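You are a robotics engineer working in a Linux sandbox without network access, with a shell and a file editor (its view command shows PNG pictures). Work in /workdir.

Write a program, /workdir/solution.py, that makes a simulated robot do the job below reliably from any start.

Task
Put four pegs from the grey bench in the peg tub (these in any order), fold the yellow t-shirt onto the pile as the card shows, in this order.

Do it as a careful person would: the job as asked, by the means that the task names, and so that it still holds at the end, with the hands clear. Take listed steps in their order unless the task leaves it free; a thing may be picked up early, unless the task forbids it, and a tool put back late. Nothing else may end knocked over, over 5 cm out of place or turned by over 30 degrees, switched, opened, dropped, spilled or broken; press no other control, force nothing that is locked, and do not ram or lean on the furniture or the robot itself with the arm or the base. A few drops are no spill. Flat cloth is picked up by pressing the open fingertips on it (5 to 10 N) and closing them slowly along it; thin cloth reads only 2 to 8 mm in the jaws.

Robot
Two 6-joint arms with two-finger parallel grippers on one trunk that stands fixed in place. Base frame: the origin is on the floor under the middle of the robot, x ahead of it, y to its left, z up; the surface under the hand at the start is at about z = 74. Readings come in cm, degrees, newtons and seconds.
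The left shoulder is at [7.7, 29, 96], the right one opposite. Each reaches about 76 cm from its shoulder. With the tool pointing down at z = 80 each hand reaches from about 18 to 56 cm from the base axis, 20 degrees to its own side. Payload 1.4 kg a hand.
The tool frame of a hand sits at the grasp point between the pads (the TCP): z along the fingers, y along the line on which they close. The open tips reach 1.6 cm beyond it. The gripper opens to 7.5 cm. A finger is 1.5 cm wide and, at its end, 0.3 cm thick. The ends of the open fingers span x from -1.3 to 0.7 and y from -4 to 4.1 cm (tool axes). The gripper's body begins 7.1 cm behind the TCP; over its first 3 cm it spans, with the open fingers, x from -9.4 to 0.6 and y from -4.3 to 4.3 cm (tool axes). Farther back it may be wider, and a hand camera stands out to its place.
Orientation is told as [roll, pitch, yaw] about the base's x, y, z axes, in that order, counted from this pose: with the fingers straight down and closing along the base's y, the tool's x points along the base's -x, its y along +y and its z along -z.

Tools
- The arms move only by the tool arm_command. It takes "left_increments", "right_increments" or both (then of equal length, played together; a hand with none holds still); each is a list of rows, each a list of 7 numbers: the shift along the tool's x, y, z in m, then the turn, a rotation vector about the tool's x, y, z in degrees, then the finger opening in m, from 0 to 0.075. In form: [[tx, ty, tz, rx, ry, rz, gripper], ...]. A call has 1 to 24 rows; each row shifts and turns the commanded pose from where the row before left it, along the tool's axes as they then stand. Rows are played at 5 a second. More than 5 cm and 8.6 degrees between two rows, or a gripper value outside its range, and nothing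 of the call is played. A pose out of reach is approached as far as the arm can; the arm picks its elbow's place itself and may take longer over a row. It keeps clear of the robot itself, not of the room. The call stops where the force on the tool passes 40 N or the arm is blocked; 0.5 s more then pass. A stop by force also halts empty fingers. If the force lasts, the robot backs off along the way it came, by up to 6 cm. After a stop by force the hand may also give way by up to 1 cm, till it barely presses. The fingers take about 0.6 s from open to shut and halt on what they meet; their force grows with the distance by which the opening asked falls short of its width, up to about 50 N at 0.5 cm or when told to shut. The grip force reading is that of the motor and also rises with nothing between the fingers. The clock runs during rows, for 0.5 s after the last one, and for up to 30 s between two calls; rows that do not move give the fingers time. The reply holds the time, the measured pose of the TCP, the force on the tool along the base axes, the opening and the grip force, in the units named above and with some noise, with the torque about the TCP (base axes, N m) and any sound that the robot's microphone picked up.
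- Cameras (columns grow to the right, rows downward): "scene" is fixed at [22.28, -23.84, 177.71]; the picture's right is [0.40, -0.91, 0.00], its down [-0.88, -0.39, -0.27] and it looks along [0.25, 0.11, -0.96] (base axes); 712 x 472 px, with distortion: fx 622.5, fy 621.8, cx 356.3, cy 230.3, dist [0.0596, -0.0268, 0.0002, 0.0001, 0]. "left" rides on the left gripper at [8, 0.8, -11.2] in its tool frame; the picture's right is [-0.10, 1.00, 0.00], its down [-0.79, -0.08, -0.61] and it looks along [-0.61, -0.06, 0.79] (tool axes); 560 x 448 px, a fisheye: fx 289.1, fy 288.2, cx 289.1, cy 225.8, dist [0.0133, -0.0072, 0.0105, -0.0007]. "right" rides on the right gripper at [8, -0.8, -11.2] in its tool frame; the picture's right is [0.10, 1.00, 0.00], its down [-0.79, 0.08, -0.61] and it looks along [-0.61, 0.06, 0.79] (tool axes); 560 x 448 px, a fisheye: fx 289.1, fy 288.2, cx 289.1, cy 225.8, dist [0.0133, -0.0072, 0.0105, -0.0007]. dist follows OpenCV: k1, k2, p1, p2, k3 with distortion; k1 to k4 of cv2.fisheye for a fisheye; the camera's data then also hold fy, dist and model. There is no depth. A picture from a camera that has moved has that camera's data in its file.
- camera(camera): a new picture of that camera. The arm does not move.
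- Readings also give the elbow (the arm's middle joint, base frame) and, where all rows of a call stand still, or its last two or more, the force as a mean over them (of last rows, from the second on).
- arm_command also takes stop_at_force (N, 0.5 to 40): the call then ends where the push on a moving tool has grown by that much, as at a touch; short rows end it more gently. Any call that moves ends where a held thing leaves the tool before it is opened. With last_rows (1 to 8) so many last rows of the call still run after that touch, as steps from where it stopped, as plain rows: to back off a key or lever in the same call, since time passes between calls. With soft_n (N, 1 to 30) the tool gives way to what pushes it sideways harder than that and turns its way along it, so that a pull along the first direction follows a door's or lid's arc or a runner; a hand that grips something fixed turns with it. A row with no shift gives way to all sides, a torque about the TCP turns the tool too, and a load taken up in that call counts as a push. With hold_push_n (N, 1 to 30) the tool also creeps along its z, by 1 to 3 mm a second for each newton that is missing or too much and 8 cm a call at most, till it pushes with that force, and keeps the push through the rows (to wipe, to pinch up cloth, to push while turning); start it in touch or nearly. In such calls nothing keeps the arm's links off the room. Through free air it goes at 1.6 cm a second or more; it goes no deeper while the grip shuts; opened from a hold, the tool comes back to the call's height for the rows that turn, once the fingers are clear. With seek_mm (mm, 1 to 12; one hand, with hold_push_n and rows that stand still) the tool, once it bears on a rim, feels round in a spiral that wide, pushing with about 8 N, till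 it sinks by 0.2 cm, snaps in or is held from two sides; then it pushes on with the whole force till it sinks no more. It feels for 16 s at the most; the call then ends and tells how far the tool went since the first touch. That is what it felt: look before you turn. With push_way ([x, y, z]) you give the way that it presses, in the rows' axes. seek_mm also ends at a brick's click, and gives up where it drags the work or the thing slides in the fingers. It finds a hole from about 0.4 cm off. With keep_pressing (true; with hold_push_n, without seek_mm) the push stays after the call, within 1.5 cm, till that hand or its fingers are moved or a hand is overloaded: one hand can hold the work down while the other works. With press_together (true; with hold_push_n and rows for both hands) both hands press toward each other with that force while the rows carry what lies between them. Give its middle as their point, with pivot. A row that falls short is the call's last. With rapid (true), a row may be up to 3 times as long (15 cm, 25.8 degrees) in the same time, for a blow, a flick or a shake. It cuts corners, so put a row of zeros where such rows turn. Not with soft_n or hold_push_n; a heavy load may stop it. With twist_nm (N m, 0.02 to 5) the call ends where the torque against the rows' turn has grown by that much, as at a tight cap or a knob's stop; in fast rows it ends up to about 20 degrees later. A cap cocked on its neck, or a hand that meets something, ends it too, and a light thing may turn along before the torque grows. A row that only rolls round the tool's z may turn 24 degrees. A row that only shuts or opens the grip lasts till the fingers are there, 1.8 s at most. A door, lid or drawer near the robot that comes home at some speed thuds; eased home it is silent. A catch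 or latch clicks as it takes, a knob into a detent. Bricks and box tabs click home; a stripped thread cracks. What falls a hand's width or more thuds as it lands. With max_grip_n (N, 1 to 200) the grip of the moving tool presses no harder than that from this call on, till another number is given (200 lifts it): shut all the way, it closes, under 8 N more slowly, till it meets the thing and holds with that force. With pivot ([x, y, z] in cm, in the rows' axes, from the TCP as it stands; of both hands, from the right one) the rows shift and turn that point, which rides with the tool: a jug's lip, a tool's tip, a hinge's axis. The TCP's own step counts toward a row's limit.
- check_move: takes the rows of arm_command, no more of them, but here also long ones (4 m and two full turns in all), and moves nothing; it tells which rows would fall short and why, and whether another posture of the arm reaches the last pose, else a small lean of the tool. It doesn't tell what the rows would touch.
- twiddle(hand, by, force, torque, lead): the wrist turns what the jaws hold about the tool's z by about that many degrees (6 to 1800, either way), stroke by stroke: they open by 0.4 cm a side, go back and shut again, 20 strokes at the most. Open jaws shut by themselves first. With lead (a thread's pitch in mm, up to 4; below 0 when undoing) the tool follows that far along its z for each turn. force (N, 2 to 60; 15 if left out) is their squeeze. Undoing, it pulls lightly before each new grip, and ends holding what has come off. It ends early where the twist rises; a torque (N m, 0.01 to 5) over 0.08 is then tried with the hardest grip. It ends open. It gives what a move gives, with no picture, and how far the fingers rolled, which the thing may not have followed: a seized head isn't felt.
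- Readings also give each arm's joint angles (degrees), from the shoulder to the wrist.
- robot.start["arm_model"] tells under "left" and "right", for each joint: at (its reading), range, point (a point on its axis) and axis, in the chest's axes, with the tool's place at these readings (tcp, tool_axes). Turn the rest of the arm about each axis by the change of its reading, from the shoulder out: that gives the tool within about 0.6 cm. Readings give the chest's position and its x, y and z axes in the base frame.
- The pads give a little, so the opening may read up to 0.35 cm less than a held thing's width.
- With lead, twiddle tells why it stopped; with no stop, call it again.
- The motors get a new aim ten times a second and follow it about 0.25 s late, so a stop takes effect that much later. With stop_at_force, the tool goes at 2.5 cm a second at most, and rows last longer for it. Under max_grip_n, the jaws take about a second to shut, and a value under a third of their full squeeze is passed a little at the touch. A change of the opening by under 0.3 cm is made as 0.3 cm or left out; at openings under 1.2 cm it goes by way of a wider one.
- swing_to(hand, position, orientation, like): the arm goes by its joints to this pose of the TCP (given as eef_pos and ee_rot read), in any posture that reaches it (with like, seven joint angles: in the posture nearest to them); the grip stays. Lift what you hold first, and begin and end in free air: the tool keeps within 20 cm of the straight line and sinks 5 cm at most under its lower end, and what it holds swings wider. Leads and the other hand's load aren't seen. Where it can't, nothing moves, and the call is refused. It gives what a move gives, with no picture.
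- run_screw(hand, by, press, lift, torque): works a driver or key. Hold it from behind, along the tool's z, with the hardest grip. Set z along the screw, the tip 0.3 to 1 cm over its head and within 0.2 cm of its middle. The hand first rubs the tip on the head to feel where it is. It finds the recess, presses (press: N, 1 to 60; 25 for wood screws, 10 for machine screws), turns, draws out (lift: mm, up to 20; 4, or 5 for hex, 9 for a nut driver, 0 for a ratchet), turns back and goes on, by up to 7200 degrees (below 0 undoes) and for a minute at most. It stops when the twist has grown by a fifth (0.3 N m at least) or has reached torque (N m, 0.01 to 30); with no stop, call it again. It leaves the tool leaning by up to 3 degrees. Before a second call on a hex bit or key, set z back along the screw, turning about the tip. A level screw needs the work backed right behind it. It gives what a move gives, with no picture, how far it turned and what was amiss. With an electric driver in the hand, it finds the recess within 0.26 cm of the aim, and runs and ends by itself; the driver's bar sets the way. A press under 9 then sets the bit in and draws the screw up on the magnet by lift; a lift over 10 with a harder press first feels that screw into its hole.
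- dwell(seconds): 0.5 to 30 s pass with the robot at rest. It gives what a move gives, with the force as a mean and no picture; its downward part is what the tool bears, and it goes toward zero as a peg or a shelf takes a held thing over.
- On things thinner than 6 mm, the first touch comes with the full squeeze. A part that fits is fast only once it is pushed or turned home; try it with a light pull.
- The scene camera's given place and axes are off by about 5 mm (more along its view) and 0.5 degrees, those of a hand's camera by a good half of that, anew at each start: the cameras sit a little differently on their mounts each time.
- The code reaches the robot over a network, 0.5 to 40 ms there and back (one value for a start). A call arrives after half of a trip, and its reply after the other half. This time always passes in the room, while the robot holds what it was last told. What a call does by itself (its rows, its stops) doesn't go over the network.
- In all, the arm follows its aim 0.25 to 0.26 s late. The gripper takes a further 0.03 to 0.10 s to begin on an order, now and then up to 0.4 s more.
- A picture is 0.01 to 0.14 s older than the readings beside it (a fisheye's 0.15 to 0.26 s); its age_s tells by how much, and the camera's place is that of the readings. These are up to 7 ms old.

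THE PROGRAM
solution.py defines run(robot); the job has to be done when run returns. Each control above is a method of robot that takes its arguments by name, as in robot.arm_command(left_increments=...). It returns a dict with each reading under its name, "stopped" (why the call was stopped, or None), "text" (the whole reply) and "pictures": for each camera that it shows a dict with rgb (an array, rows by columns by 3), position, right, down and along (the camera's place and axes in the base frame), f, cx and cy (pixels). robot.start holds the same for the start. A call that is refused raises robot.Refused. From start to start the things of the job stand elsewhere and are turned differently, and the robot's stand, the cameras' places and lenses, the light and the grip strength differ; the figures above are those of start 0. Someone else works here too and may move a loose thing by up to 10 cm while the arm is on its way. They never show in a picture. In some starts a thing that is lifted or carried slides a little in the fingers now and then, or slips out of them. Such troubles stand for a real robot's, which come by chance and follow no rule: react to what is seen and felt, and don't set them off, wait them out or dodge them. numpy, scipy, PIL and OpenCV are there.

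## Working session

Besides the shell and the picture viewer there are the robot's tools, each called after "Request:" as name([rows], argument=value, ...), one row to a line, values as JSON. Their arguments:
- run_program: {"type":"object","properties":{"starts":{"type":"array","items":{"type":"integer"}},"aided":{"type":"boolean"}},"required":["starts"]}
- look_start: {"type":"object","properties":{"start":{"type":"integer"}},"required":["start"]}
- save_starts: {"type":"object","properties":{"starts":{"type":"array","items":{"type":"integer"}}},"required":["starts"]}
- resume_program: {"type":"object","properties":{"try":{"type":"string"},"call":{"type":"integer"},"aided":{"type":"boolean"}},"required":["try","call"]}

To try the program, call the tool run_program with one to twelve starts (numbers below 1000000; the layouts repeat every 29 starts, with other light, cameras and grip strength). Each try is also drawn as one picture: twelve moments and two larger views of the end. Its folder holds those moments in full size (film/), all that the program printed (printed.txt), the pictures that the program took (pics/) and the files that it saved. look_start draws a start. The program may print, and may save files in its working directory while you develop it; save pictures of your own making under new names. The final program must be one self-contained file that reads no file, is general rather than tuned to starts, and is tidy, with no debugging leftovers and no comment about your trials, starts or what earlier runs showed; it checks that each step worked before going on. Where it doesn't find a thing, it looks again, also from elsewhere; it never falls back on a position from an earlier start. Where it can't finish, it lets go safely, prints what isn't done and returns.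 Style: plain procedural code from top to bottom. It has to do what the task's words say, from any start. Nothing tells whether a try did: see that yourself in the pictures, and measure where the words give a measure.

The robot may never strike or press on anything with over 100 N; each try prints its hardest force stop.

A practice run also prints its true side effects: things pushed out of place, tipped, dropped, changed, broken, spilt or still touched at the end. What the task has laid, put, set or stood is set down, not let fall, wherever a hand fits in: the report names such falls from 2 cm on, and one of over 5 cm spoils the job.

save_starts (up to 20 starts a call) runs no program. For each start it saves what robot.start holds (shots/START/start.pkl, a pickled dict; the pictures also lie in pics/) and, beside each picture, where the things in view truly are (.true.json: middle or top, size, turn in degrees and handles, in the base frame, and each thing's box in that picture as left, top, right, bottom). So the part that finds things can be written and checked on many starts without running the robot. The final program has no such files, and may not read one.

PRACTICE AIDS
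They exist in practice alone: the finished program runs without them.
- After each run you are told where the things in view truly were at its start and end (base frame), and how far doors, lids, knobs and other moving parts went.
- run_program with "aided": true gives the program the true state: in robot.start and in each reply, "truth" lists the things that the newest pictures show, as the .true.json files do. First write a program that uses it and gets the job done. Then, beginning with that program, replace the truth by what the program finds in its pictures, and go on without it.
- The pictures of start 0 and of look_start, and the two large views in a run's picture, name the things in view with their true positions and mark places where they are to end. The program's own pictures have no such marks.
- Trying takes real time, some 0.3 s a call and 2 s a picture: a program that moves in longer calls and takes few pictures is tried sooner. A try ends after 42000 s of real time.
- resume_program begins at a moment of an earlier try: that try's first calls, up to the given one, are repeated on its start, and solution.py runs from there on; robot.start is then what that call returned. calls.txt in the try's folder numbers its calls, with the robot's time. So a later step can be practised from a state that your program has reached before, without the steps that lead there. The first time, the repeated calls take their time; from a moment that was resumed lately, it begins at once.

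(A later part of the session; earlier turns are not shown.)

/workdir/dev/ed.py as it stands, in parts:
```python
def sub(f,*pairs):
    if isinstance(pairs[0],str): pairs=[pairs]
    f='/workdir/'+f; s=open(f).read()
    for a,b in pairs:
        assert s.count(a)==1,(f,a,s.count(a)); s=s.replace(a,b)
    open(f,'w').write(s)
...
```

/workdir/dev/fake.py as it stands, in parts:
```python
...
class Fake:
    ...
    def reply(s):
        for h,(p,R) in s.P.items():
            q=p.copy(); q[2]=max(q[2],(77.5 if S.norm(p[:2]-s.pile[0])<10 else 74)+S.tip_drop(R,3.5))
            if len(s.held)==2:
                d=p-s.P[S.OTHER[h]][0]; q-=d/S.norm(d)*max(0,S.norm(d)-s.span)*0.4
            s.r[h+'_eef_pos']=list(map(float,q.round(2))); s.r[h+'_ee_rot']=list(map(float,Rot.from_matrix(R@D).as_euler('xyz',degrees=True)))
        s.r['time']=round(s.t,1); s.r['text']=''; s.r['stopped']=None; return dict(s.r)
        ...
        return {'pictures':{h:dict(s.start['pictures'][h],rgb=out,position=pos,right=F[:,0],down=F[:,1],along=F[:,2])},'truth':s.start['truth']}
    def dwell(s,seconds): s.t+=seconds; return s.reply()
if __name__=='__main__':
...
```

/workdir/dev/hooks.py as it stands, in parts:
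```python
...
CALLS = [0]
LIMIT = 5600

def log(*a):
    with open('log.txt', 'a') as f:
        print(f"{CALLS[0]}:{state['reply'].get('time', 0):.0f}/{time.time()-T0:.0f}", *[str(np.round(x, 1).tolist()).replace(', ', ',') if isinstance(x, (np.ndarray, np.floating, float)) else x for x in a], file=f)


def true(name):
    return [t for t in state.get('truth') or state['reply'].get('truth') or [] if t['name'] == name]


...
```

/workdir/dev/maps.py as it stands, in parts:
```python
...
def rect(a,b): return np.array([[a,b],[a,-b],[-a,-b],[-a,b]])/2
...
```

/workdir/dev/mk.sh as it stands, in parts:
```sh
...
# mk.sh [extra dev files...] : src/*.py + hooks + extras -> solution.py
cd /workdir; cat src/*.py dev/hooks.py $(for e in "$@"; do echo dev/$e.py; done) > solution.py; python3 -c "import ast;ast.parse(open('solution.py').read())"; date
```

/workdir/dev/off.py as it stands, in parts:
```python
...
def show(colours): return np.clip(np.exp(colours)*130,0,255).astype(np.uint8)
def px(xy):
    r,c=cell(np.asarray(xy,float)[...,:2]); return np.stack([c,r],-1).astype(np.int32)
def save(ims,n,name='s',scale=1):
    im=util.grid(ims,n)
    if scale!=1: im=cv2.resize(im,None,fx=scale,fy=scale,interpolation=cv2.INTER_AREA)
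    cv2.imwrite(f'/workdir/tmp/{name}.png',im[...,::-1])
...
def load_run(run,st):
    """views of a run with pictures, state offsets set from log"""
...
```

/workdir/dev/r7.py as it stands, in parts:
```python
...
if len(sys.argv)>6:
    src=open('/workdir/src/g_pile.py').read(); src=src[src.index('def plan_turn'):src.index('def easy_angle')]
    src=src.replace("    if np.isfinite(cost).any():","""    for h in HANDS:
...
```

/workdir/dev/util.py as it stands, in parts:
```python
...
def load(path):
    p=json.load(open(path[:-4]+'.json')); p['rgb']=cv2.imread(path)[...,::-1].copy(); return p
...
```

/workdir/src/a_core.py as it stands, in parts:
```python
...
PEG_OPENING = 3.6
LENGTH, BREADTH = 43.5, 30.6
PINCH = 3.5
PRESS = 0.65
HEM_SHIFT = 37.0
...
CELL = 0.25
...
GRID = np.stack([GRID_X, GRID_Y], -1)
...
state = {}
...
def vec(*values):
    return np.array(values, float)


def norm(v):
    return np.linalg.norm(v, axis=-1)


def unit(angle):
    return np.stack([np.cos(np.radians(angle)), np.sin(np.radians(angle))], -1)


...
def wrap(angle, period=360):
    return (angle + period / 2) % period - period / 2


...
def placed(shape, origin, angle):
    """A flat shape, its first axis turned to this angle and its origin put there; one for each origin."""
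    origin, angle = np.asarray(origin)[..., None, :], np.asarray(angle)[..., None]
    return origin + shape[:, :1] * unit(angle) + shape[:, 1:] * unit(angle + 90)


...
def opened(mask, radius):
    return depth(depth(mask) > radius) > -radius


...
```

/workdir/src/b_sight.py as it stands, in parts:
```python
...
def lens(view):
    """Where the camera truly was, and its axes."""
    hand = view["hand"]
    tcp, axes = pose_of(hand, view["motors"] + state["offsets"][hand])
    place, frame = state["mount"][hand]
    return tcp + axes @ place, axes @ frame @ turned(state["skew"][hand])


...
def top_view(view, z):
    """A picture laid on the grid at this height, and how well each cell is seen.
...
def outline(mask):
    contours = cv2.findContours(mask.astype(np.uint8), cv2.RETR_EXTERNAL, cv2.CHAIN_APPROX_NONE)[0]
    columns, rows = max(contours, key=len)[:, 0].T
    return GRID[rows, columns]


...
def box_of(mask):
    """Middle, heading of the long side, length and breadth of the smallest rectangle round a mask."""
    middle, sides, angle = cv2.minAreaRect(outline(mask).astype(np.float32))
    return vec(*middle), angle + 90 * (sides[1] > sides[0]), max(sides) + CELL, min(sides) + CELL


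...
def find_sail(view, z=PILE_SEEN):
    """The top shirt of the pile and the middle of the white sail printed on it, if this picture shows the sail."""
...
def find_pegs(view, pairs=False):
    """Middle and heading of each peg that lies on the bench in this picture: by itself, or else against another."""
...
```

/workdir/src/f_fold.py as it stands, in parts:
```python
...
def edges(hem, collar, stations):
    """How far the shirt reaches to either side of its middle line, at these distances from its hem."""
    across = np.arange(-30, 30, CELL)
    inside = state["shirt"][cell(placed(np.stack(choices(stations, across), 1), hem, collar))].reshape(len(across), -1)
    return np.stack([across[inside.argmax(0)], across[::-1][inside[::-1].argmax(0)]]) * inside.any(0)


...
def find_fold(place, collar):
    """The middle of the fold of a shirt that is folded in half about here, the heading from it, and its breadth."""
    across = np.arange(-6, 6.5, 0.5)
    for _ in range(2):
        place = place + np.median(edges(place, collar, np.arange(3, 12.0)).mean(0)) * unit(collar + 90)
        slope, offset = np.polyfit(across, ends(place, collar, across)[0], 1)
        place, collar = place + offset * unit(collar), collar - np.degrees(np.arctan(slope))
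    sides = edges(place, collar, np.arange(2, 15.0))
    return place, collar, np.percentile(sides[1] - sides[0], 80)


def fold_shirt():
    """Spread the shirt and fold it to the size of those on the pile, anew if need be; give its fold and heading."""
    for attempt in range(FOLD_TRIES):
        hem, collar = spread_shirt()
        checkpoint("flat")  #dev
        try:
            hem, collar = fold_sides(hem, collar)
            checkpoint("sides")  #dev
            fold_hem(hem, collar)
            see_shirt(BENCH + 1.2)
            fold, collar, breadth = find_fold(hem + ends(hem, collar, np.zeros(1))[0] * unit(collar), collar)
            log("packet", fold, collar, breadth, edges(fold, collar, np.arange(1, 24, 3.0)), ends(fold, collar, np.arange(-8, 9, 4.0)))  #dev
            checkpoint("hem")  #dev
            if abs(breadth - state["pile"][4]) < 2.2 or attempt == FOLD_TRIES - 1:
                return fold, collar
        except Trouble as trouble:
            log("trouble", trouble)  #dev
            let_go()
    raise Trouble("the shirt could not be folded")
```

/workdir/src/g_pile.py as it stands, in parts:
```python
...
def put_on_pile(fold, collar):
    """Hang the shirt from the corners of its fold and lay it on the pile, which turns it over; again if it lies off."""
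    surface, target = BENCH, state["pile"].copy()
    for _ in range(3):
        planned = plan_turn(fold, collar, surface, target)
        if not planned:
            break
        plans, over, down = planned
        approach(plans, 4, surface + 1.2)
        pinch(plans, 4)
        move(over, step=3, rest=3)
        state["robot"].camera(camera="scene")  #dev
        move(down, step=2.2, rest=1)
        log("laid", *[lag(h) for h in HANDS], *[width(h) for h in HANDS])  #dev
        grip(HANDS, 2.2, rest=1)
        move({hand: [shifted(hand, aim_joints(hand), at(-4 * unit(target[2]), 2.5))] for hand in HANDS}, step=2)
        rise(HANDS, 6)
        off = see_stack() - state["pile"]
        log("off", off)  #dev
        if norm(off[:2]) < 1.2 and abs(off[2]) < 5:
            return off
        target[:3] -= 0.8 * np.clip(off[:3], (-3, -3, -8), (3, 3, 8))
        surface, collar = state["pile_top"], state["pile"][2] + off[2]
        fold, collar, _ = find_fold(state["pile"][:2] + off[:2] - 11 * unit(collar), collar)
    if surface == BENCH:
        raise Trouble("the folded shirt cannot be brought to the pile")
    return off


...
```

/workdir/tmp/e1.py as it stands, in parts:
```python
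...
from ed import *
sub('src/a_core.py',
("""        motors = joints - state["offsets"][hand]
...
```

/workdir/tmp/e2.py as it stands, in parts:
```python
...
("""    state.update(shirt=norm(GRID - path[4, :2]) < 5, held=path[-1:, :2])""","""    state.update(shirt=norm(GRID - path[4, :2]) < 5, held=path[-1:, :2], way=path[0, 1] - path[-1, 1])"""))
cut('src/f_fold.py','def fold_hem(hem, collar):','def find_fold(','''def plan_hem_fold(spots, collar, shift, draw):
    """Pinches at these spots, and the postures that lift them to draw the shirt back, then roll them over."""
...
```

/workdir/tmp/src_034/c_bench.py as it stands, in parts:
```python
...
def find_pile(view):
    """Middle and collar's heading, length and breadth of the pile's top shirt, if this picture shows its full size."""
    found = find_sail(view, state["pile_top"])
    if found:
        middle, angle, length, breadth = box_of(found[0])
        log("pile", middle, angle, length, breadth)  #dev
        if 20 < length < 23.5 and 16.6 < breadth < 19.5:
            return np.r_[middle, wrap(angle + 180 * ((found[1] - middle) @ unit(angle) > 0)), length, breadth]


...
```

```bash
cd /workdir && cat > tmp/q.py <<'E'
import sys; sys.path.insert(0,'/workdir/dev')
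from maps import *
import json
np.set_printoptions(precision=1,suppress=True,linewidth=200)
R=[]
for d in sorted(glob.glob('/workdir/runs/03[04]_start*'))+sorted(glob.glob('/workdir/runs/02[789]_start*')):
    if not os.path.exists(d+'/ck_known.pkl'): continue
    s=pickle.loads(zlib.decompress(open(d+'/ck_known.pkl','rb').read())); st=int(d.split('start')[1])
    T=[t for f in glob.glob(f'/workdir/shots/{st%29}/pics/*.true.json') for t in json.load(open(f))]
    g=[t for t in T if 'green' in t['name']]; b=[t for t in T if 'blue' in t['name']]
    if not g: continue
    g=g[0]; p=s['pile']; dd=p[:2]-g['centre'][:2]; a=g['yaw']+90
    db=np.array(b[0]['centre'][:2])-g['centre'][:2] if b else np.full(2,np.nan)
    R.append([dd@unit(a),dd@unit(a+90),wrap(p[2]-a),p[3],p[4],s['pile_top'],db@unit(a),db@unit(a+90),wrap(b[0]['yaw']-g['yaw']) if b else np.nan])
    print(d[-12:],st%29,np.array(R[-1]))
print(g,b); print(np.nanmean(R,0),np.nanstd(R,0))
E
python3 tmp/q.py | tail -32
```

```text
Traceback (most recent call last):
  File "/workdir/tmp/q.py", line 10, in <module>
    g=[t for t in T if 'green' in t['name']]; b=[t for t in T if 'blue' in t['name']]
                                  ~^^^^^^^^
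TypeError: string indices must be integers, not 'str'
```

```bash
cd /workdir && grep -n "def truth" -A6 dev/util.py; sed -i "s|T=\[t for f in .*|T=util.truth(st%29)|" tmp/q.py; python3 tmp/q.py | tail -32
```

```text
22:def truth(i):
23-    th={}
24-    for c in ['scene','left','right']:
25-        for t in json.load(open(f'/workdir/shots/{i}/pics/000_{c}.true.json'))['things']:
26-            th[(t['name'],tuple(t['centre']))]=t
27-    return list(th.values())
28-def grid(ims,n):
030_start144 28 [-1.8 -1.2  0.6 21.1 17.7 77.4 -0.1 -1.3 -3. ]
034_start152 7 [-1.  -0.1  0.  21.2 18.  77.6 -0.2 -0.9 -3. ]
034_start173 28 [-1.9 -1.5 -0.2 21.  17.8 77.4 -0.1 -1.3 -3. ]
/027_start94 7 [-1.2 -0.1  0.  21.  17.6 77.6 -0.2 -0.9 -3. ]
/027_start96 9 [-4.  -1.5 -0.8 21.1 17.6 77.4  nan  nan  nan]
028_start103 16 [ 0.   1.1  3.  21.  17.6 77.8 -0.1 -0.8 -3. ]
/028_start91 4 [-0.5  0.   2.4 21.6 17.9 78.  -0.1 -1.2 -3. ]
/028_start94 7 [-1.2 -0.   0.  21.  17.7 77.7 -0.2 -0.9 -3. ]
029_start114 27 [-2.6 -1.7  0.1 21.3 17.9 77.8  0.2 -0.7 -3. ]
029_start115 28 [-1.7 -0.8 -0.1 21.3 17.9 77.3 -0.1 -1.3 -3. ]
{'name': 'folded green t-shirt', 'centre': [48.8, -29.2, 77.1], 'size': [18.9, 22.9, 2.1], 'yaw': -94.0, 'tilt': 0, 'foot_top_z': [76.1, 78.2], 'box': [47, 150, 147, 267]} [{'name': 'folded blue t-shirt', 'centre': [48.6, -30.5, 75.0], 'size': [18.9, 22.9, 2.1], 'yaw': -97.0, 'tilt': 0, 'foot_top_z': [73.8, 76.2], 'box': [51, 137, 150, 249]}]
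[-1.6 -0.6  0.5 21.2 17.8 77.6 -0.1 -1.  -3. ] [1.1 0.9 1.2 0.2 0.1 0.2 0.1 0.2 0. ]
```

```bash
cd /workdir && sed -i "s|T=util.truth(st%29)|T=[t for v in (pickle.load(open(d+'/views.pkl','rb')) if os.path.exists(d+'/views.pkl') else [])[:40] if v for t in v.get('truth') or []]|" tmp/q.py; python3 tmp/q.py | tail -60; grep -h -B1 "slid\|stack (" runs/03[0-4]*/log.txt | cut -c1-170 | grep -v "^--" | head -60
```

```text
030_start116 0 [ 0.2  1.1  1.4 20.9 17.4 77.7 -0.3 -0.7 -3. ]
030_start117 1 [-1.4  0.5  2.6 20.5 17.2 77.5 -0.5 -0.4 -2. ]
030_start118 2 [-0.6  1.9  3.  20.8 17.3 77.4 -0.2 -1.1 -3. ]
030_start121 5 [-1.8 -1.3  0.4 21.6 17.9 77.6 -0.3 -0.9 -3. ]
030_start124 8 [-0.9 -0.   1.6 21.  17.5 77.4 -0.2 -0.9 -2. ]
030_start127 11 [-2.3  0.6  1.5 21.4 17.8 77.5 -0.4 -1.1 -3. ]
030_start128 12 [-0.2  1.4  1.7 20.5 17.2 77.4 -0.1 -1.3 -3. ]
030_start129 13 [-1.1  0.5  2.7 20.9 17.4 77.4 -0.2 -1.  -2. ]
030_start130 14 [-1.3  0.7  1.4 20.8 17.4 77.5  0.1 -0.6 -3. ]
030_start133 17 [-1.   0.3  3.2 20.9 17.3 77.4 -0.4 -1.  -2. ]
030_start136 20 [-2.1  0.5  1.2 20.7 17.3 77.6  0.1 -0.4 -3. ]
030_start144 28 [-1.8 -1.2  0.6 21.1 17.7 77.4 -0.1 -1.3 -3. ]
034_start145 0 [ 0.1  1.   1.5 20.7 17.3 77.8 -0.3 -0.7 -3. ]
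034_start147 2 [-0.7  2.2  3.1 20.5 17.2 77.3 -0.2 -1.1 -3. ]
034_start150 5 [-1.7 -1.4  0.3 21.5 17.8 77.6 -0.3 -0.9 -3. ]
034_start152 7 [-1.  -0.1  0.  21.2 18.  77.6 -0.2 -0.9 -3. ]
034_start155 10 [-0.9  0.3  1.  21.2 17.8 77.3 -0.2 -1.  -3. ]
034_start156 11 [-1.8  0.4  1.7 21.5 17.6 77.5 -0.4 -1.1 -3. ]
034_start157 12 [-0.6  1.4  2.5 20.4 16.9 77.3 -0.1 -1.3 -3. ]
034_start159 14 [-1.3  0.6  1.2 20.9 17.6 77.5  0.1 -0.6 -3. ]
034_start164 19 [-1.4 -1.2 -0.5 21.  17.6 77.5 -0.2 -0.9 -3. ]
034_start165 20 [-2.3  0.1  0.4 21.1 17.6 77.5  0.1 -0.4 -3. ]
034_start169 24 [-1.4  0.8  1.  20.7 17.5 77.3 -0.5 -0.5 -3. ]
034_start173 28 [-1.9 -1.5 -0.2 21.  17.8 77.4 -0.1 -1.3 -3. ]
/027_start87 0 [-0.3  1.2  1.6 20.4 17.3 77.7 -0.3 -0.7 -3. ]
/027_start88 1 [-1.7  0.6  3.  20.3 17.1 77.6 -0.5 -0.4 -2. ]
/027_start89 2 [-0.7  1.7  2.4 20.9 17.5 77.3 -0.2 -1.1 -3. ]
/027_start90 3 [-0.6  1.   1.5 21.  17.6 77.6 -0.5 -0.3 -3. ]
/027_start92 5 [-1.3 -1.2  0.3 21.7 18.2 77.4 -0.3 -0.9 -3. ]
/027_start93 6 [-2.4 -1.6 -0.4 21.2 18.  77.4 -0.3 -0.8 -3. ]
/027_start94 7 [-1.2 -0.1  0.  21.  17.6 77.6 -0.2 -0.9 -3. ]
/027_start95 8 [-0.9  0.1  1.3 21.2 17.5 77.4 -0.2 -0.9 -2. ]
/027_start96 9 [-4.  -1.5 -0.8 21.1 17.6 77.4 -0.  -1.1 -3. ]
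/027_start97 10 [-1.2  0.3  0.5 20.9 17.6 77.4 -0.2 -1.  -3. ]
/027_start98 11 [-1.9  0.5  1.8 21.2 17.5 77.5 -0.4 -1.1 -3. ]
028_start100 13 [-1.   0.7  1.6 21.1 17.8 77.3 -0.2 -1.  -2. ]
028_start101 14 [-1.2  0.9  1.7 20.5 17.1 77.5  0.1 -0.6 -3. ]
028_start102 15 [ 1.2  0.4  2.9 21.3 17.8 77.4  0.1 -0.2 -2. ]
028_start103 16 [ 0.   1.1  3.  21.  17.6 77.8 -0.1 -0.8 -3. ]
028_start104 17 [-0.6  0.2  2.5 21.4 18.  77.4 -0.4 -1.  -2. ]
028_start105 18 [-1.4 -0.1  0.2 20.8 17.3 77.5 -0.1 -1.3 -3. ]
028_start106 19 [-1.4 -1.1 -0.6 21.  17.5 77.6 -0.2 -0.9 -3. ]
028_start107 20 [-1.9  0.2  0.7 20.7 17.3 77.6  0.1 -0.4 -3. ]
/028_start88 1 [-1.7  0.6  2.5 20.3 17.1 77.7 -0.5 -0.4 -2. ]
/028_start91 4 [-0.5  0.   2.4 21.6 17.9 78.  -0.1 -1.2 -3. ]
/028_start94 7 [-1.2 -0.   0.  21.  17.7 77.7 -0.2 -0.9 -3. ]
/028_start99 12 [-0.3  1.3  1.7 20.6 17.2 77.5 -0.1 -1.3 -3. ]
029_start101 14 [-1.3  0.9  1.6 20.5 17.1 77.5  0.1 -0.6 -3. ]
029_start108 21 [-2.2 -2.1 -0.1 21.6 18.  77.5 -0.5 -0.5 -3. ]
029_start109 22 [-0.8 -0.3  1.7 21.2 17.5 77.7 -0.4 -1.  -3. ]
029_start110 23 [-2.2 -1.3 -0.1 21.1 17.6 77.4  0.1 -0.4 -2. ]
029_start111 24 [-1.2  0.8  2.2 20.9 17.6 77.3 -0.5 -0.5 -3. ]
029_start112 25 [-1.4  0.7  1.8 20.7 17.3 77.4 -0.1 -0.7 -2. ]
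029_start113 26 [-1.2  1.   2.3 20.8 17.4 77.5 -0.1 -1.3 -3. ]
029_start114 27 [-2.6 -1.7  0.1 21.3 17.9 77.8  0.2 -0.7 -3. ]
029_start115 28 [-1.7 -0.8 -0.1 21.3 17.9 77.3 -0.1 -1.3 -3. ]
{'name': 'folded green t-shirt', 'centre': [48.8, -29.2, 77.1], 'size': [18.9, 22.9, 2.1], 'yaw': -94.0, 'tilt': 0, 'foot_top_z': [76.1, 78.2]} [{'name': 'folded blue t-shirt', 'centre': [48.6, -30.5, 75.0], 'size': [18.9, 22.9, 2.1], 'yaw': -97.0, 'tilt': 0, 'foot_top_z': [73.8, 76.2]}, {'name': 'folded blue t-shirt', 'centre': [48.6, -30.5, 75.0], 'size': [18.9, 22.9, 2.1], 'yaw': -97.0, 'tilt': 0, 'foot_top_z': [73.8, 76.2]}, {'name': 'folded blue t-shirt', 'centre': [48.6, -30.5, 75.0], 'size': [18.9, 22.9, 2.1], 'yaw': -97.0, 'tilt': 0, 'foot_top_z': [73.8, 76.2]}, {'name': 'folded blue t-shirt', 'centre': [48.6, -30.5, 75.0], 'size': [18.9, 22.9, 2.1], 'yaw': -97.0, 'tilt': 0, 'foot_top_z': [73.8, 76.2]}, {'name': 'folded blue t-shirt', 'centre': [48.6, -30.5, 75.0], 'size': [18.9, 22.9, 2.1], 'yaw': -97.0, 'tilt': 0, 'foot_top_z': [73.8, 76.2]}, {'name': 'folded blue t-shirt', 'centre': [48.6, -30.5, 75.0], 'size': [18.9, 22.9, 2.1], 'yaw': -97.0, 'tilt': 0, 'foot_top_z': [73.8, 76.2]}, {'name': 'folded blue t-shirt', 'centre': [48.6, -30.5, 75.0], 'size': [18.9, 22.9, 2.1], 'yaw': -97.0, 'tilt': 0, 'foot_top_z': [73.8, 76.2]}, {'name': 'folded blue t-shirt', 'centre': [48.6, -30.5, 75.0], 'size': [18.9, 22.9, 2.1], 'yaw': -97.0, 'tilt': 0, 'foot_top_z': [73.8, 76.2]}, {'name': 'folded blue t-shirt', 'centre': [48.6, -30.5, 75.0], 'size': [18.9, 22.9, 2.1], 'yaw': -97.0, 'tilt': 0, 'foot_top_z': [73.8, 76.2]}, {'name': 'folded blue t-shirt', 'centre': [48.6, -30.5, 75.0], 'size': [18.9, 22.9, 2.1], 'yaw': -97.0, 'tilt': 0, 'foot_top_z': [73.8, 76.2]}, {'name': 'folded blue t-shirt',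 'centre': [48.6, -30.5, 75.0], 'size': [18.9, 22.9, 2.1], 'yaw': -97.0, 'tilt': 0, 'foot_top_z': [73.8, 76.2]}, {'name': 'folded blue t-shirt', 'centre': [48.6, -30.5, 75.0], 'size': [18.9, 22.9, 2.1], 'yaw': -97.0, 'tilt': 0, 'foot_top_z': [73.8, 76.2]}, {'name': 'folded blue t-shirt', 'centre': [48.6, -30.5, 75.0], 'size': [18.9, 22.9, 2.1], 'yaw': -97.0, 'tilt': 0, 'foot_top_z': [73.8, 76.2]}, {'name': 'folded blue t-shirt', 'centre': [48.6, -30.5, 75.0], 'size': [18.9, 22.9, 2.1], 'yaw': -97.0, 'tilt': 0, 'foot_top_z': [73.8, 76.2]}]
[-1.3  0.2  1.3 21.  17.5 77.5 -0.2 -0.9 -2.8] [0.8 1.  1.1 0.3 0.3 0.2 0.2 0.3 0.4]
736:1138/5591 pile [49.0,-59.6] 180.0 20.2 17.0
736:1138/5591 slid ('gree', [49.9, -60.4, 77.1], -91.0, None, None) ('blue', [49.7, -61.4, 75.0], -94.0, None, None) ('t-sh', [37.2, -6.4, 75.5], None, 78.9, [[45.9, -15.
744:1148/5603 pile [48.2,-47.1] 180.0 20.2 17.5
744:1148/5603 slid ('gree', [49.4, -48.1, 77.1], -89.0, None, None) ('blue', [49.3, -49.1, 75.0], -92.0, None, None) ('t-sh', [37.2, -6.4, 75.5], None, 78.9, [[45.9, -15.
752:1158/5615 pile [46.2,-35.4] 3.6 20.6 17.4
752:1158/5615 slid ('gree', [47.2, -36.2, 77.1], -88.0, None, None) ('blue', [47.2, -37.1, 75.0], -90.0, None, None) ('t-sh', [37.2, -6.4, 75.5], None, 78.9, [[45.9, -15.
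775:1199/5832 seen 19 area 346 0.3 82.6
775:1199/5832 stack ('gree', [47.2, -36.2, 77.1], -88.0, None, None) ('blue', [47.2, -37.1, 75.0], -90.0, None, None) ('t-sh', [45.4, -35.9, 79.8], None, 82.6, [[56.6, -2
786:1217/5869 seen 20 area 356 0.3 82.6
786:1217/5869 stack ('gree', [46.3, -50.8, 77.1], -101.0, None, None) ('blue', [46.5, -50.9, 75.0], -99.0, None, None) ('t-sh', [44.6, -50.3, 79.8], None, 82.6, [[57.1, -
797:1236/5904 seen 21 area 353 0.3 82.6
797:1236/5905 stack ('gree', [44.7, -64.9, 77.1], -102.0, None, None) ('blue', [45.0, -65.0, 75.0], -99.0, None, None) ('t-sh', [43.0, -64.3, 79.8], None, 82.6, [[55.6, -
808:1254/5943 seen 22 area 329 0.3 82.6
808:1254/5943 stack ('gree', [46.7, -73.7, 77.1], -100.0, None, None) ('blue', [47.1, -71.1, 75.0], -96.0, None, None) ('t-sh', [45.0, -73.3, 79.7], None, 82.6, [[57.4, -
819:1267/5967 seen 23 area 329 0.3 82.6
819:1267/5967 stack ('gree', [49.3, -73.8, 77.1], -101.0, None, None) ('blue', [49.6, -71.3, 75.0], -96.0, None, None) ('t-sh', [47.6, -73.4, 79.7], None, 82.6, [[60.2, -
503:819/3139 pile [45.8,-40.5] 1.6 21.0 17.9
503:819/3139 slid ('gree', [46.7, -40.6, 77.1], -88.0, None, None) ('blue', [46.9, -42.2, 75.0], -92.0, None, None) ('t-sh', [39.3, 1.3, 75.5], None, 78.3, [[48.8, -7.0, 
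514:832/3155 pile [43.4,-28.5] 180.0 21.0 17.8
514:832/3155 slid ('gree', [44.3, -28.9, 77.1], -89.0, None, None) ('blue', [44.4, -30.6, 75.0], -93.0, None, None) ('t-sh', [39.3, 1.3, 75.5], None, 78.3, [[48.8, -7.0, 
535:877/3515 seen 12 area 401 0.3 82.3
535:877/3515 stack ('gree', [44.3, -28.8, 77.1], -89.0, None, None) ('blue', [44.4, -30.5, 75.0], -93.0, None, None) ('t-sh', [43.3, -28.2, 79.6], None, 82.3, [[55.0, -35
546:894/3579 seen 13 area 408 0.3 82.3
546:894/3579 stack ('gree', [44.9, -42.4, 77.1], -96.0, None, None) ('blue', [45.2, -42.8, 75.0], -95.0, None, None) ('t-sh', [44.0, -41.7, 79.6], None, 82.3, [[55.3, -32
557:912/3636 seen 14 area 402 0.3 82.3
557:912/3636 stack ('gree', [46.6, -53.2, 77.1], -96.0, None, None) ('blue', [46.8, -53.2, 75.0], -94.0, None, None) ('t-sh', [45.7, -52.6, 79.6], None, 82.3, [[56.9, -43
510:801/3038 pile [48.1,-36.5] 14.0 21.2 17.7
510:801/3038 slid ('gree', [49.2, -36.8, 77.1], -77.0, None, None) ('blue', [49.4, -37.0, 75.0], -80.0, None, None) ('t-sh', [36.6, -1.0, 75.6], None, 78.5, [[45.7, 6.9, 
534:843/3362 seen 12 area 352 0.3 82.8
534:843/3362 stack ('gree', [49.1, -36.8, 77.1], -77.0, None, None) ('blue', [49.4, -37.0, 75.0], -80.0, None, None) ('t-sh', [47.8, -37.3, 79.7], None, 82.8, [[59.8, -44
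545:862/3399 seen 13 area 352 0.3 82.8
545:862/3399 stack ('gree', [51.7, -48.8, 77.1], -76.0, None, None) ('blue', [51.9, -48.3, 75.0], -76.0, None, None) ('t-sh', [50.4, -49.5, 79.7], None, 82.8, [[62.5, -56
616:1032/3994 pile [43.2,-36.1] 180.0 20.7 17.5
616:1032/3994 slid ('gree', [44.5, -37.0, 77.1], -91.0, None, None) ('blue', [44.3, -38.0, 75.0], -94.0, None, None) ('t-sh', [37.8, 0.5, 75.5], None, 78.7, [[46.7, 8.8, 
627:1044/4010 pile [42.9,-30.1] 180.0 21.0 17.5
627:1044/4010 slid ('gree', [44.3, -30.9, 77.1], -91.0, None, None) ('blue', [44.2, -32.0, 75.0], -94.0, None, None) ('t-sh', [37.8, 0.5, 75.5], None, 78.7, [[46.7, 8.8, 
638:1056/4025 pile [43.0,-29.8] 180.0 20.8 17.8
638:1056/4025 slid ('gree', [44.5, -30.5, 77.1], -91.0, None, None) ('blue', [44.3, -31.6, 75.0], -94.0, None, None) ('t-sh', [37.8, 0.5, 75.5], None, 78.7, [[46.7, 8.8, 
649:1067/4039 pile [43.1,-29.6] 180.0 21.0 17.5
649:1067/4039 slid ('gree', [44.5, -30.3, 77.1], -91.0, None, None) ('blue', [44.4, -31.5, 75.0], -94.0, None, None) ('t-sh', [37.8, 0.5, 75.5], None, 78.7, [[46.7, 8.8, 
664:1102/4898 pile [52.5,-47.3] 19.4 21.1 17.3
664:1102/4898 slid ('gree', [53.3, -47.3, 77.1], -73.0, None, None) ('blue', [53.5, -47.7, 75.0], -76.0, None, None) ('t-sh', [38.9, -0.8, 75.5], None, 78.5, [[48.6, -9.7
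675:1116/4914 pile [50.5,-35.3] 25.8 21.2 17.3
675:1116/4914 slid ('gree', [51.4, -35.4, 77.1], -67.0, None, None) ('blue', [51.6, -36.3, 75.0], -70.0, None, None) ('t-sh', [38.9, -0.8, 75.5], None, 78.5, [[48.6, -9.7
683:1126/4925 pile [50.4,-31.9] 25.8 21.0 17.3
683:1126/4925 slid ('gree', [51.2, -32.0, 77.1], -67.0, None, None) ('blue', [51.4, -33.0, 75.0], -70.0, None, None) ('t-sh', [38.9, -0.8, 75.5], None, 78.5, [[48.6, -9.7
706:1172/5325 seen 16 area 356 0.3 82.2
706:1172/5325 stack ('gree', [51.2, -32.0, 77.1], -67.0, None, None) ('blue', [51.4, -33.0, 75.0], -70.0, None, None) ('t-sh', [50.7, -32.2, 79.9], None, 82.2, [[63.6, -3
717:1191/5373 seen 17 area 366 0.3 82.2
717:1191/5373 stack ('gree', [55.1, -45.7, 77.1], -69.0, None, None) ('blue', [54.3, -43.8, 75.0], -66.0, None, None) ('t-sh', [54.6, -46.1, 79.9], None, 82.2, [[67.4, -4
728:1206/5422 seen 18 area 369 0.3 82.1
728:1206/5422 stack ('gree', [60.3, -58.7, 77.1], -56.0, None, None) ('blue', [58.7, -56.3, 75.0], -52.0, None, None) ('t-sh', [59.9, -59.2, 79.9], None, 82.1, [[73.1, -5
149:826/1882 pile [45.9,-40.4] 1.6 20.8 17.7
149:826/1882 slid ('gree', [46.8, -40.6, 77.1], -89.0, None, None) ('blue', [46.7, -41.5, 75.0], -91.0, None, None) ('t-sh', [39.1, 1.2, 75.5], None, 78.7, [[47.8, -8.2, 
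160:839/1900 pile [43.2,-28.9] 1.5 21.2 17.8
160:839/1900 slid ('gree', [44.3, -29.0, 77.1], -89.0, None, None) ('blue', [44.2, -30.0, 75.0], -92.0, None, None) ('t-sh', [39.1, 1.2, 75.5], None, 78.7, [[47.8, -8.2, 
141:807/565 pile [45.1,-38.3] 1.6 20.9 17.7
141:807/565 slid ('gree', [46.1, -38.5, 77.1], -88.0, None, None) ('blue', [46.0, -39.4, 75.0], -91.0, None, None) ('t-sh', [38.5, 0.7, 75.4], None, 78.3, [[47.7, -7.9, 7
152:818/579 pile [42.4,-30.5] 1.5 21.2 17.9
152:818/579 slid ('gree', [43.5, -30.6, 77.1], -89.0, None, None) ('blue', [43.4, -31.6, 75.0], -92.0, None, None) ('t-sh', [38.5, 0.7, 75.4], None, 78.3, [[47.7, -7.9, 7
```

```bash
cd /workdir && cat > tmp/q2.py <<'E'
import sys; sys.path.insert(0,'/workdir/dev')
from maps import *
np.set_printoptions(precision=1,suppress=True,linewidth=200)
ims=[]
for run,st in (('029',115),('027',97),('028',102)):
    V=load_run(run,st); s=pickle.loads(zlib.decompress(open(f'/workdir/runs/{run}_start{st}/ck_known.pkl','rb').read()))
    state['tint']=s['tint']; n=0
    pegs=[]
    for v in V[:45]:
        f=find_sail(v,state['pile_top'])
        g=[t for t in v['truth'] if 'green' in t['name']]
        for m,_ in find_pegs(v):
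            d=[m-t['centre'][:2] for t in v['truth'] if t['name']=='peg' and norm(m-t['centre'][:2])<4]
            if d: pegs.append(min(d,key=norm))
        if f and g:
            g=g[0]; b=box_of(f[0]); print(st,v['hand'],lens(v)[0],b[0]-g['centre'][:2],b[2],b[3],f[1]-g['centre'][:2])
            if n<2 and lens(v)[0][2]>105:
                n+=1; c,q=top_view(v,state['pile_top']); im=show(c); im=cv2.resize(im,None,fx=3,fy=3,interpolation=cv2.INTER_CUBIC)
                cv2.polylines(im,[px(placed(rect(22.9,18.9),g['centre'][:2],g['yaw']+90))*3+1],True,(255,0,0),1)
                cv2.polylines(im,[px(outline(f[0]))*3+1],True,(255,255,0),1)
                x,y=px(g['centre'][:2])*3; ims.append(im[y-200:y+200,x-200:x+200])
    print('pegs',np.median(pegs,0))
save(ims,3)
E
python3 tmp/q2.py
```

```text
115 right [ 15.3 -42.7 113.9] [-2.  -1.1] 21.428184509277344 18.52486801147461 [-6.6  0.1]
115 right [ 18.7 -20.7 113.7] [-2.1 -0.5] 21.248027801513672 17.517507553100586 [-6.7  0.3]
115 left [ 32.7   8.1 109. ] [-1.4 -0.6] 21.09750747680664 18.432300567626953 [-6.3 -0. ]
115 right [ 31.8 -29.1 110.7] [-1.8 -1. ] 21.182659149169922 18.208398818969727 [-6.7  0.2]
115 right [ 41.2 -33.9 101.5] [-1.2 -0.8] 21.437410354614258 18.19698143005371 [-6.5  0.2]
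115 right [ 28.4 -35.2 110. ] [-1.4 -1. ] 21.426599502563477 18.353918075561523 [-6.3  0.1]
115 right [  7.4 -30.3 114.1] [-2.8 -1.1] 20.670442581176758 17.832672119140625 [-6.9 -0. ]
115 right [ 27.6 -23.2 109.2] [-1.9 -0.8] 21.447864532470703 17.826358795166016 [-6.8  0.2]
115 right [ 40.1 -23.3 100.9] [-1.8 -0.6] 21.569551467895508 17.491029739379883 [-7.1  0.2]
115 right [ 29.1 -29.2  96. ] [-2.4 -0.9] 20.499996185302734 17.999996185302734 [-6.7  0.2]
115 left [ 30.9   5.9 109. ] [-1.6 -0.6] 20.811813354492188 18.327417373657227 [-6.3 -0. ]
pegs [-0.1 -0.4]
97 right [ 16.4 -43.  113.1] [-1.4  1.4] 20.775117874145508 16.293649673461914 [-5.7  2.5]
97 right [ 22.6 -31.8 113. ] [-1.8  0.8] 20.680938720703125 17.470890045166016 [-5.9  2.4]
97 right [ 31.9 -45.4 108.1] [-1.   0.6] 21.168697357177734 17.59129524230957 [-5.6  2.4]
97 right [ 39.9 -56.6 100.1] [-0.9  0.3] 20.899654388427734 17.855817794799805 [-5.5  2.3]
97 right [ 31.1 -52.  108.9] [-1.   0.4] 21.182071685791016 17.886384963989258 [-5.6  2.3]
97 right [ 16.9 -36.6 113.6] [-1.8  0.8] 20.683626174926758 17.409395217895508 [-5.9  2.4]
97 right [ 37.1 -42.  109.1] [-1.2  0.5] 20.98679542541504 17.530662536621094 [-5.8  2.4]
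97 right [ 45.7 -48.1 100.5] [-0.9  0.4] 20.98679542541504 17.530662536621094 [-5.7  2.4]
97 right [ 35.2 -47.5  95.2] [-1.4  0.6] 20.441089630126953 17.530662536621094 [-5.6  2.4]
pegs [-0.1  0.2]
102 right [ 28.6 -57.3 108.4] [0.9 1.3] 21.633474349975586 17.634550094604492 [-3.6  0.3]
102 right [ 41.3 -33.4 108.6] [1.1 1.5] 21.266162872314453 18.175552368164062 [-3.9  0.3]
102 right [ 38.4 -47.2 107.2] [1.2 1.2] 21.657129287719727 17.793153762817383 [-3.7  0.2]
102 right [ 45.8 -57.5 100.3] [0.6 0.7] 21.149839401245117 17.513839721679688 [-4.2  0.1]
102 right [ 37.3 -53.9 108.7] [0.3 0.9] 21.229997634887695 17.549999237060547 [-4.3 -0.2]
102 right [ 43.4 -43.4 108.2] [1.4 1. ] 21.609567642211914 18.00385284423828 [-3.6 -0.2]
102 right [ 48.8 -47.2  99.1] [1.5 0.7] 21.28996467590332 17.894466400146484 [-3.4  0.1]
102 right [ 42.8 -49.8  94.4] [0.4 0.9] 20.40765953063965 17.832151412963867 [-4.   0.3]
pegs [0.5 0.6]
```

View /workdir/tmp/s.png

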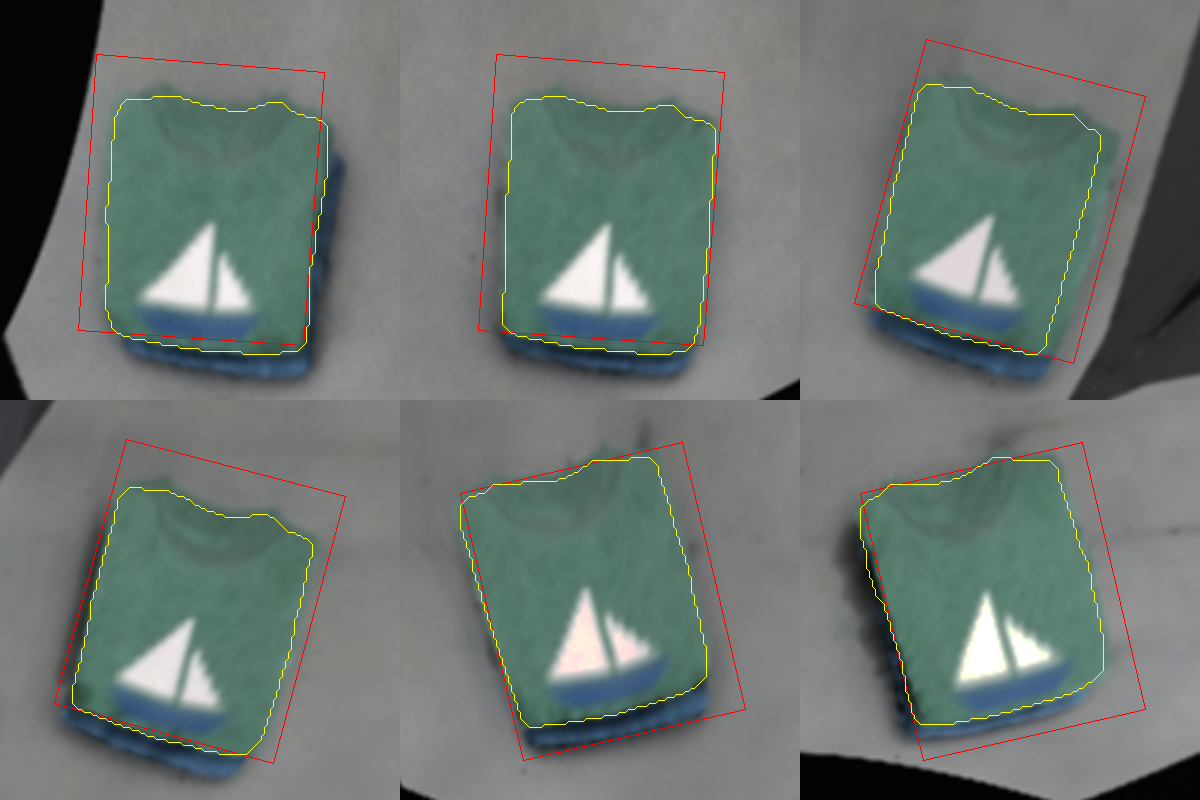

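```bash
cd /workdir && python3 - <<'E'
import sys; sys.path.insert(0,'dev')
from ed import *
sub('src/c_bench.py',('''    """Middle and collar's heading, length and breadth of the pile's top shirt, if this picture shows its full size."""
''','''    """Middle and collar's heading, length and breadth of the pile's top shirt, if this picture shows its full size.

    The points of its collar stand out beyond the outline that is found.
    """
'''),
('''            return np.r_[middle, wrap(angle + 180 * ((found[1] - middle) @ unit(angle) > 0)), length, breadth]
''','''            angle = wrap(angle + 180 * ((found[1] - middle) @ unit(angle) > 0))
            return np.r_[middle + 0.6 * unit(angle), angle, length, breadth]
'''))
sub('src/a_core.py',("LENGTH, BREADTH = 43.5, 30.6\n","LENGTH, BREADTH = 43.5, 30.6\nFOLDED = np.array([22.0, 18.0])\n"))
sub('src/f_fold.py',('''    """The middle of the fold of a shirt that is folded in half about here, the heading from it, and its breadth."""''','''    """The middle of the fold of a shirt that is folded in half about here, and the heading from it."""'''),
('''    sides = edges(place, collar, np.arange(2, 15.0))
    return place, collar, np.percentile(sides[1] - sides[0], 80)
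''','''    return place, collar


def lies_neat():
    """Whether the shirt is square and of the size on the card, with nothing sticking out."""
    middle, angle, *sides = box_of(opened(state["shirt"], 2.5))
    spots = abs((GRID[state["shirt"]] - middle) @ unit(angle + vec(0, 90)).T)
    out = (spots - vec(*sides) / 2).max()
    log("neat", vec(*sides), out, 100 * len(spots) * CELL ** 2 / np.prod(sides))  #dev
    return abs(sides - FOLDED).max() < 2.4 and out < 1.5 and len(spots) * CELL ** 2 > 0.83 * np.prod(sides)
'''),
("fold, collar, breadth = find_fold(","fold, collar = find_fold("),
('log("packet", fold, collar, breadth, ','log("packet", fold, collar, '),
('''if abs(breadth - state["pile"][4]) < 2.2 or attempt''','''if lies_neat() or attempt'''))
sub('src/g_pile.py',("fold, collar, _ = find_fold(","fold, collar = find_fold("),
('''        log("off", off)  #dev
''','''        log("off", off, lies_neat())  #dev
'''))
sub('dev/fake.py',("    def dwell(s,","""    def swing_to(s,hand,position,orientation,like):
        s.P[hand]=[np.array(position),Rot.from_euler('xyz',orientation,degrees=True).as_matrix()@D]; return s.reply()
    def dwell(s,"""))
sub('dev/hooks.py',("LIMIT = 5600","LIMIT = 7200"))
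E
dev/mk.sh; cd dev; (timeout 560 python3 fake.py 0 & timeout 560 python3 fake.py 12; wait); for i in 0 12; do grep -v "press\|span\|shifts\|shut" ../tmp/f$i/log.txt | sed -n '/checkpoint pegs/,$p' | cut -c1-150 | tail -52; done
```

```text
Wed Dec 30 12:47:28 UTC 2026
12 665
Stopped, as the shirt could not be spread. Not done: fold the shirt; lay the shirt on the pile; put the pile and the tub back.
0 1655
802:1083/56 strip right [43.2,-50.0] 90.0 68.0 -7.2
819:1110/57 seen 30 area 99 0.2 80.5
819:1110/57 strip right [45.5,2.8] -90.0 68.0 -7.3
839:1138/58 seen 31 area 103 0.2 80.5
839:1138/58 strip right [43.2,-50.0] 90.0 68.0 -7.2
856:1164/59 seen 32 area 103 0.2 80.5
856:1164/59 strip right [45.5,2.8] -90.0 68.0 -7.3
876:1193/59 seen 33 area 106 0.2 80.5
876:1193/60 strip right [43.2,-50.0] 90.0 68.0 -7.2
893:1220/60 seen 34 area 106 0.2 80.5
893:1220/60 strip right [45.5,2.8] -90.0 68.0 -7.3
913:1248/61 seen 35 area 110 0.2 80.5
913:1248/61 strip right [43.2,-50.0] 90.0 68.0 -7.2
930:1274/62 seen 36 area 109 0.2 80.5
930:1274/62 strip right [45.5,2.8] -90.0 68.0 -7.3
950:1302/63 seen 37 area 113 0.2 80.5
950:1302/63 strip right [43.2,-50.0] 90.0 68.0 -7.2
967:1328/64 seen 38 area 112 0.2 80.5
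967:1328/64 strip right [45.5,2.8] -90.0 68.0 -7.3
987:1356/65 seen 39 area 115 0.2 80.5
987:1356/65 strip right [43.2,-50.0] 90.0 68.0 -7.2
1004:1383/65 seen 40 area 114 0.2 80.5
1004:1383/65 strip right [45.5,2.8] -90.0 68.0 -7.3
1024:1411/66 seen 41 area 118 0.2 80.5
1024:1411/66 strip right [43.2,-50.0] 90.0 68.0 -7.2
1041:1438/67 seen 42 area 117 0.2 80.5
1041:1438/67 strip right [45.5,2.8] -90.0 68.0 -7.3
1061:1466/68 seen 43 area 121 0.2 80.5
1061:1466/68 strip right [43.2,-50.0] 90.0 68.0 -7.2
1078:1493/69 seen 44 area 119 0.2 80.5
1078:1493/69 strip right [45.5,2.8] -90.0 68.0 -7.3
1098:1521/70 seen 45 area 124 0.2 80.5
1098:1521/70 strip right [43.2,-50.0] 90.0 68.0 -7.2
1115:1548/71 seen 46 area 123 0.2 80.5
1115:1548/71 strip right [45.5,2.8] -90.0 68.0 -7.3
1135:1576/72 seen 47 area 125 0.2 80.5
1135:1576/72 strip right [43.2,-50.0] 90.0 68.0 -7.2
1152:1603/72 seen 48 area 125 0.2 80.5
1152:1603/73 strip right [45.5,2.8] -90.0 68.0 -7.3
1172:1631/73 seen 49 area 129 0.2 80.5
1172:1631/74 strip right [43.2,-50.0] 90.0 68.0 -7.2
1183:1652/74 Traceback (most recent call last):
  File "/workdir/solution.py", line 2040, in run
    fold, collar = fold_shirt()
                   ~~~~~~~~~~^^
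  File "/workdir/solution.py", line 1788, in fold_shirt
    hem, collar = spread_shirt()
                  ~~~~~~~~~~~~^^
  File "/workdir/solution.py", line 1622, in spread_shirt
    raise Trouble("the shirt could not be spread")
sol.Trouble: the shirt could not be spread

287:343/29 flat [] 0
287:343/29 checkpoint flat
287:343/29 flap right 1 2.5 15.5 7.2 12.8 0 18.8
316:385/31 seen 5 area 1175 0.2 80.5
316:385/31 edges [[-15.5,-15.5,-15.5,-15.5,-18.8,-22.8,-19.0],[6.5,6.5,6.5,7.0,18.8,22.5,18.8]]
316:385/31 flap right 1 33.0 23.2 8.8 25.1 22.5 10.3
337:413/32 seen 6 area 981 0.2 80.5
337:413/32 edges [[-15.2,-15.2,-15.2,-15.2,-18.8,-22.8,-18.5],[6.8,6.8,6.8,6.8,8.0,9.2,10.5]]
337:413/32 flap left -1 2.5 15.2 7.2 12.4 0 17.2
361:443/33 seen 7 area 812 0.2 80.5
361:443/33 edges [[-6.8,-6.8,-6.8,-6.8,-18.5,-22.8,-18.5],[7.2,7.2,7.2,7.2,8.0,9.2,10.5]]
361:443/33 first 8.9
361:443/33 flap left -1 33.0 23.1 8.7 24.9 22.5 4.6
382:471/34 seen 8 area 620 0.2 80.5
382:471/34 edges [[-6.8,-6.8,-6.8,-6.8,-8.0,-9.2,-10.5],[7.2,7.2,7.0,7.2,8.0,9.2,10.5]]
382:471/34 checkpoint sides
382:471/34 hem fold [[62.6,7.0],[62.6,-4.6]] 37.0 2.0 True True
407:513/35 seen 9 area 348 0.2 80.5
407:513/35 packet [44.1,0.9] 176.8 [[-7.5,-8.0,-8.5,-9.0,-9.5,-9.8,-10.2,-0.0],[7.0,7.5,8.5,9.2,10.0,11.0,-0.8,0.0]] [[3.2,0.0,0.0,0.0,4.8],[19.2,19.5
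407:513/35 checkpoint hem
407:513/35 neat [21.0,19.8] 0.4 84.0
407:513/37 dock [48.8,-25.2] 5.0 33.2
411:522/37 dragged right [57.3,-56.8] [-4.2,15.4] [-0.0,-0.0,1.0]
415:528/37 pile [53.1,-42.5] 1.3 22.4 18.5
415:528/37 slid ('t-sh', [53.2, -33.0, 76.2], None, 80.5, [[64.2, -31.2, 75.0], [49.2, -20.7, 74.5], [42.0, -33.3, 75.5], [52.4, -42.4, 75.6]])
418:532/38 dragged right [53.7,-42.5] [-4.4,15.4] [0.0,0.0,1.0]
422:535/38 pile [49.3,-28.6] 4.6 22.4 18.6
422:535/38 slid ('t-sh', [53.2, -33.0, 76.2], None, 80.5, [[64.2, -31.2, 75.0], [49.2, -20.7, 74.5], [42.0, -33.3, 75.5], [52.4, -42.4, 75.6]])
422:535/38 checkpoint docked
435:557/39 laid [0.0,-0.0,-0.0] [0.0,-0.0,0.0] 0.3 0.3
446:572/40 seen 10 area 405 0.2 80.5
446:572/40 stack ('t-sh', [53.2, -33.0, 76.2], None, 80.5, [[64.2, -31.2, 75.0], [49.2, -20.7, 74.5], [42.0, -33.3, 75.5], [52.4, -42.4, 75.6]])
446:572/40 neat [22.5,18.5] -0.1 97.2
446:572/40 off [0.1,-0.6,-0.1,0.1,-0.0] True
446:572/40 checkpoint pile
449:580/40 pushed right [31.0,71.5,49.8,68.9,109.6,-61.8] 272.3 [0.1,-14.0,-2.2,0.0,0.0] [-0.0,0.0,0.0]
457:588/40 seen 11 area 413 0.2 80.5
457:588/40 stack ('t-sh', [53.2, -33.0, 76.2], None, 80.5, [[64.2, -31.2, 75.0], [49.2, -20.7, 74.5], [42.0, -33.3, 75.5], [52.4, -42.4, 75.6]])
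457:588/40 pile now [49.7,-41.5,2.7,22.4,18.6]
460:597/40 pushed right [16.5,56.7,79.7,49.1,111.3,-75.1] 265.1 [0.4,-14.0,-7.6,0.0,0.0] [0.0,0.0,0.0]
471:607/41 seen 12 area 415 0.2 80.5
471:607/41 stack ('t-sh', [53.2, -33.0, 76.2], None, 80.5, [[64.2, -31.2, 75.0], [49.2, -20.7, 74.5], [42.0, -33.3, 75.5], [52.4, -42.4, 75.6]])
471:607/41 pile now [51.5,-54.5,-3.1,22.4,18.6]
474:613/41 pushed right [-43.6,27.3,143.9,-29.4,62.2,-30.6] -9.8 [4.8,-1.9,-6.7,0.0,0.0] [0.0,-0.0,0.0]
485:621/42 seen 13 area 401 0.2 80.5
485:621/42 stack ('t-sh', [53.2, -33.0, 76.2], None, 80.5, [[64.2, -31.2, 75.0], [49.2, -20.7, 74.5], [42.0, -33.3, 75.5], [52.4, -42.4, 75.6]])
485:621/42 pile now [54.0,-54.7,-7.1,22.4,18.6]
488:628/42 pushed right [-0.1,59.0,74.9,48.9,111.8,-82.4] 260.0 [0.8,-2.1,-3.0,0.0,0.0] [-0.0,-0.0,0.0]
499:638/43 seen 14 area 402 0.2 80.5
499:638/43 stack ('t-sh', [53.2, -33.0, 76.2], None, 80.5, [[64.2, -31.2, 75.0], [49.2, -20.7, 74.5], [42.0, -33.3, 75.5], [52.4, -42.4, 75.6]])
499:638/43 pile now [55.3,-55.7,-9.7,22.4,18.6]
509:650/43 rim left 0.3 [66.1,32.4] [67.0,4.0] [9.9,58.1,69.3,33.9,99.3,-80.5]
```

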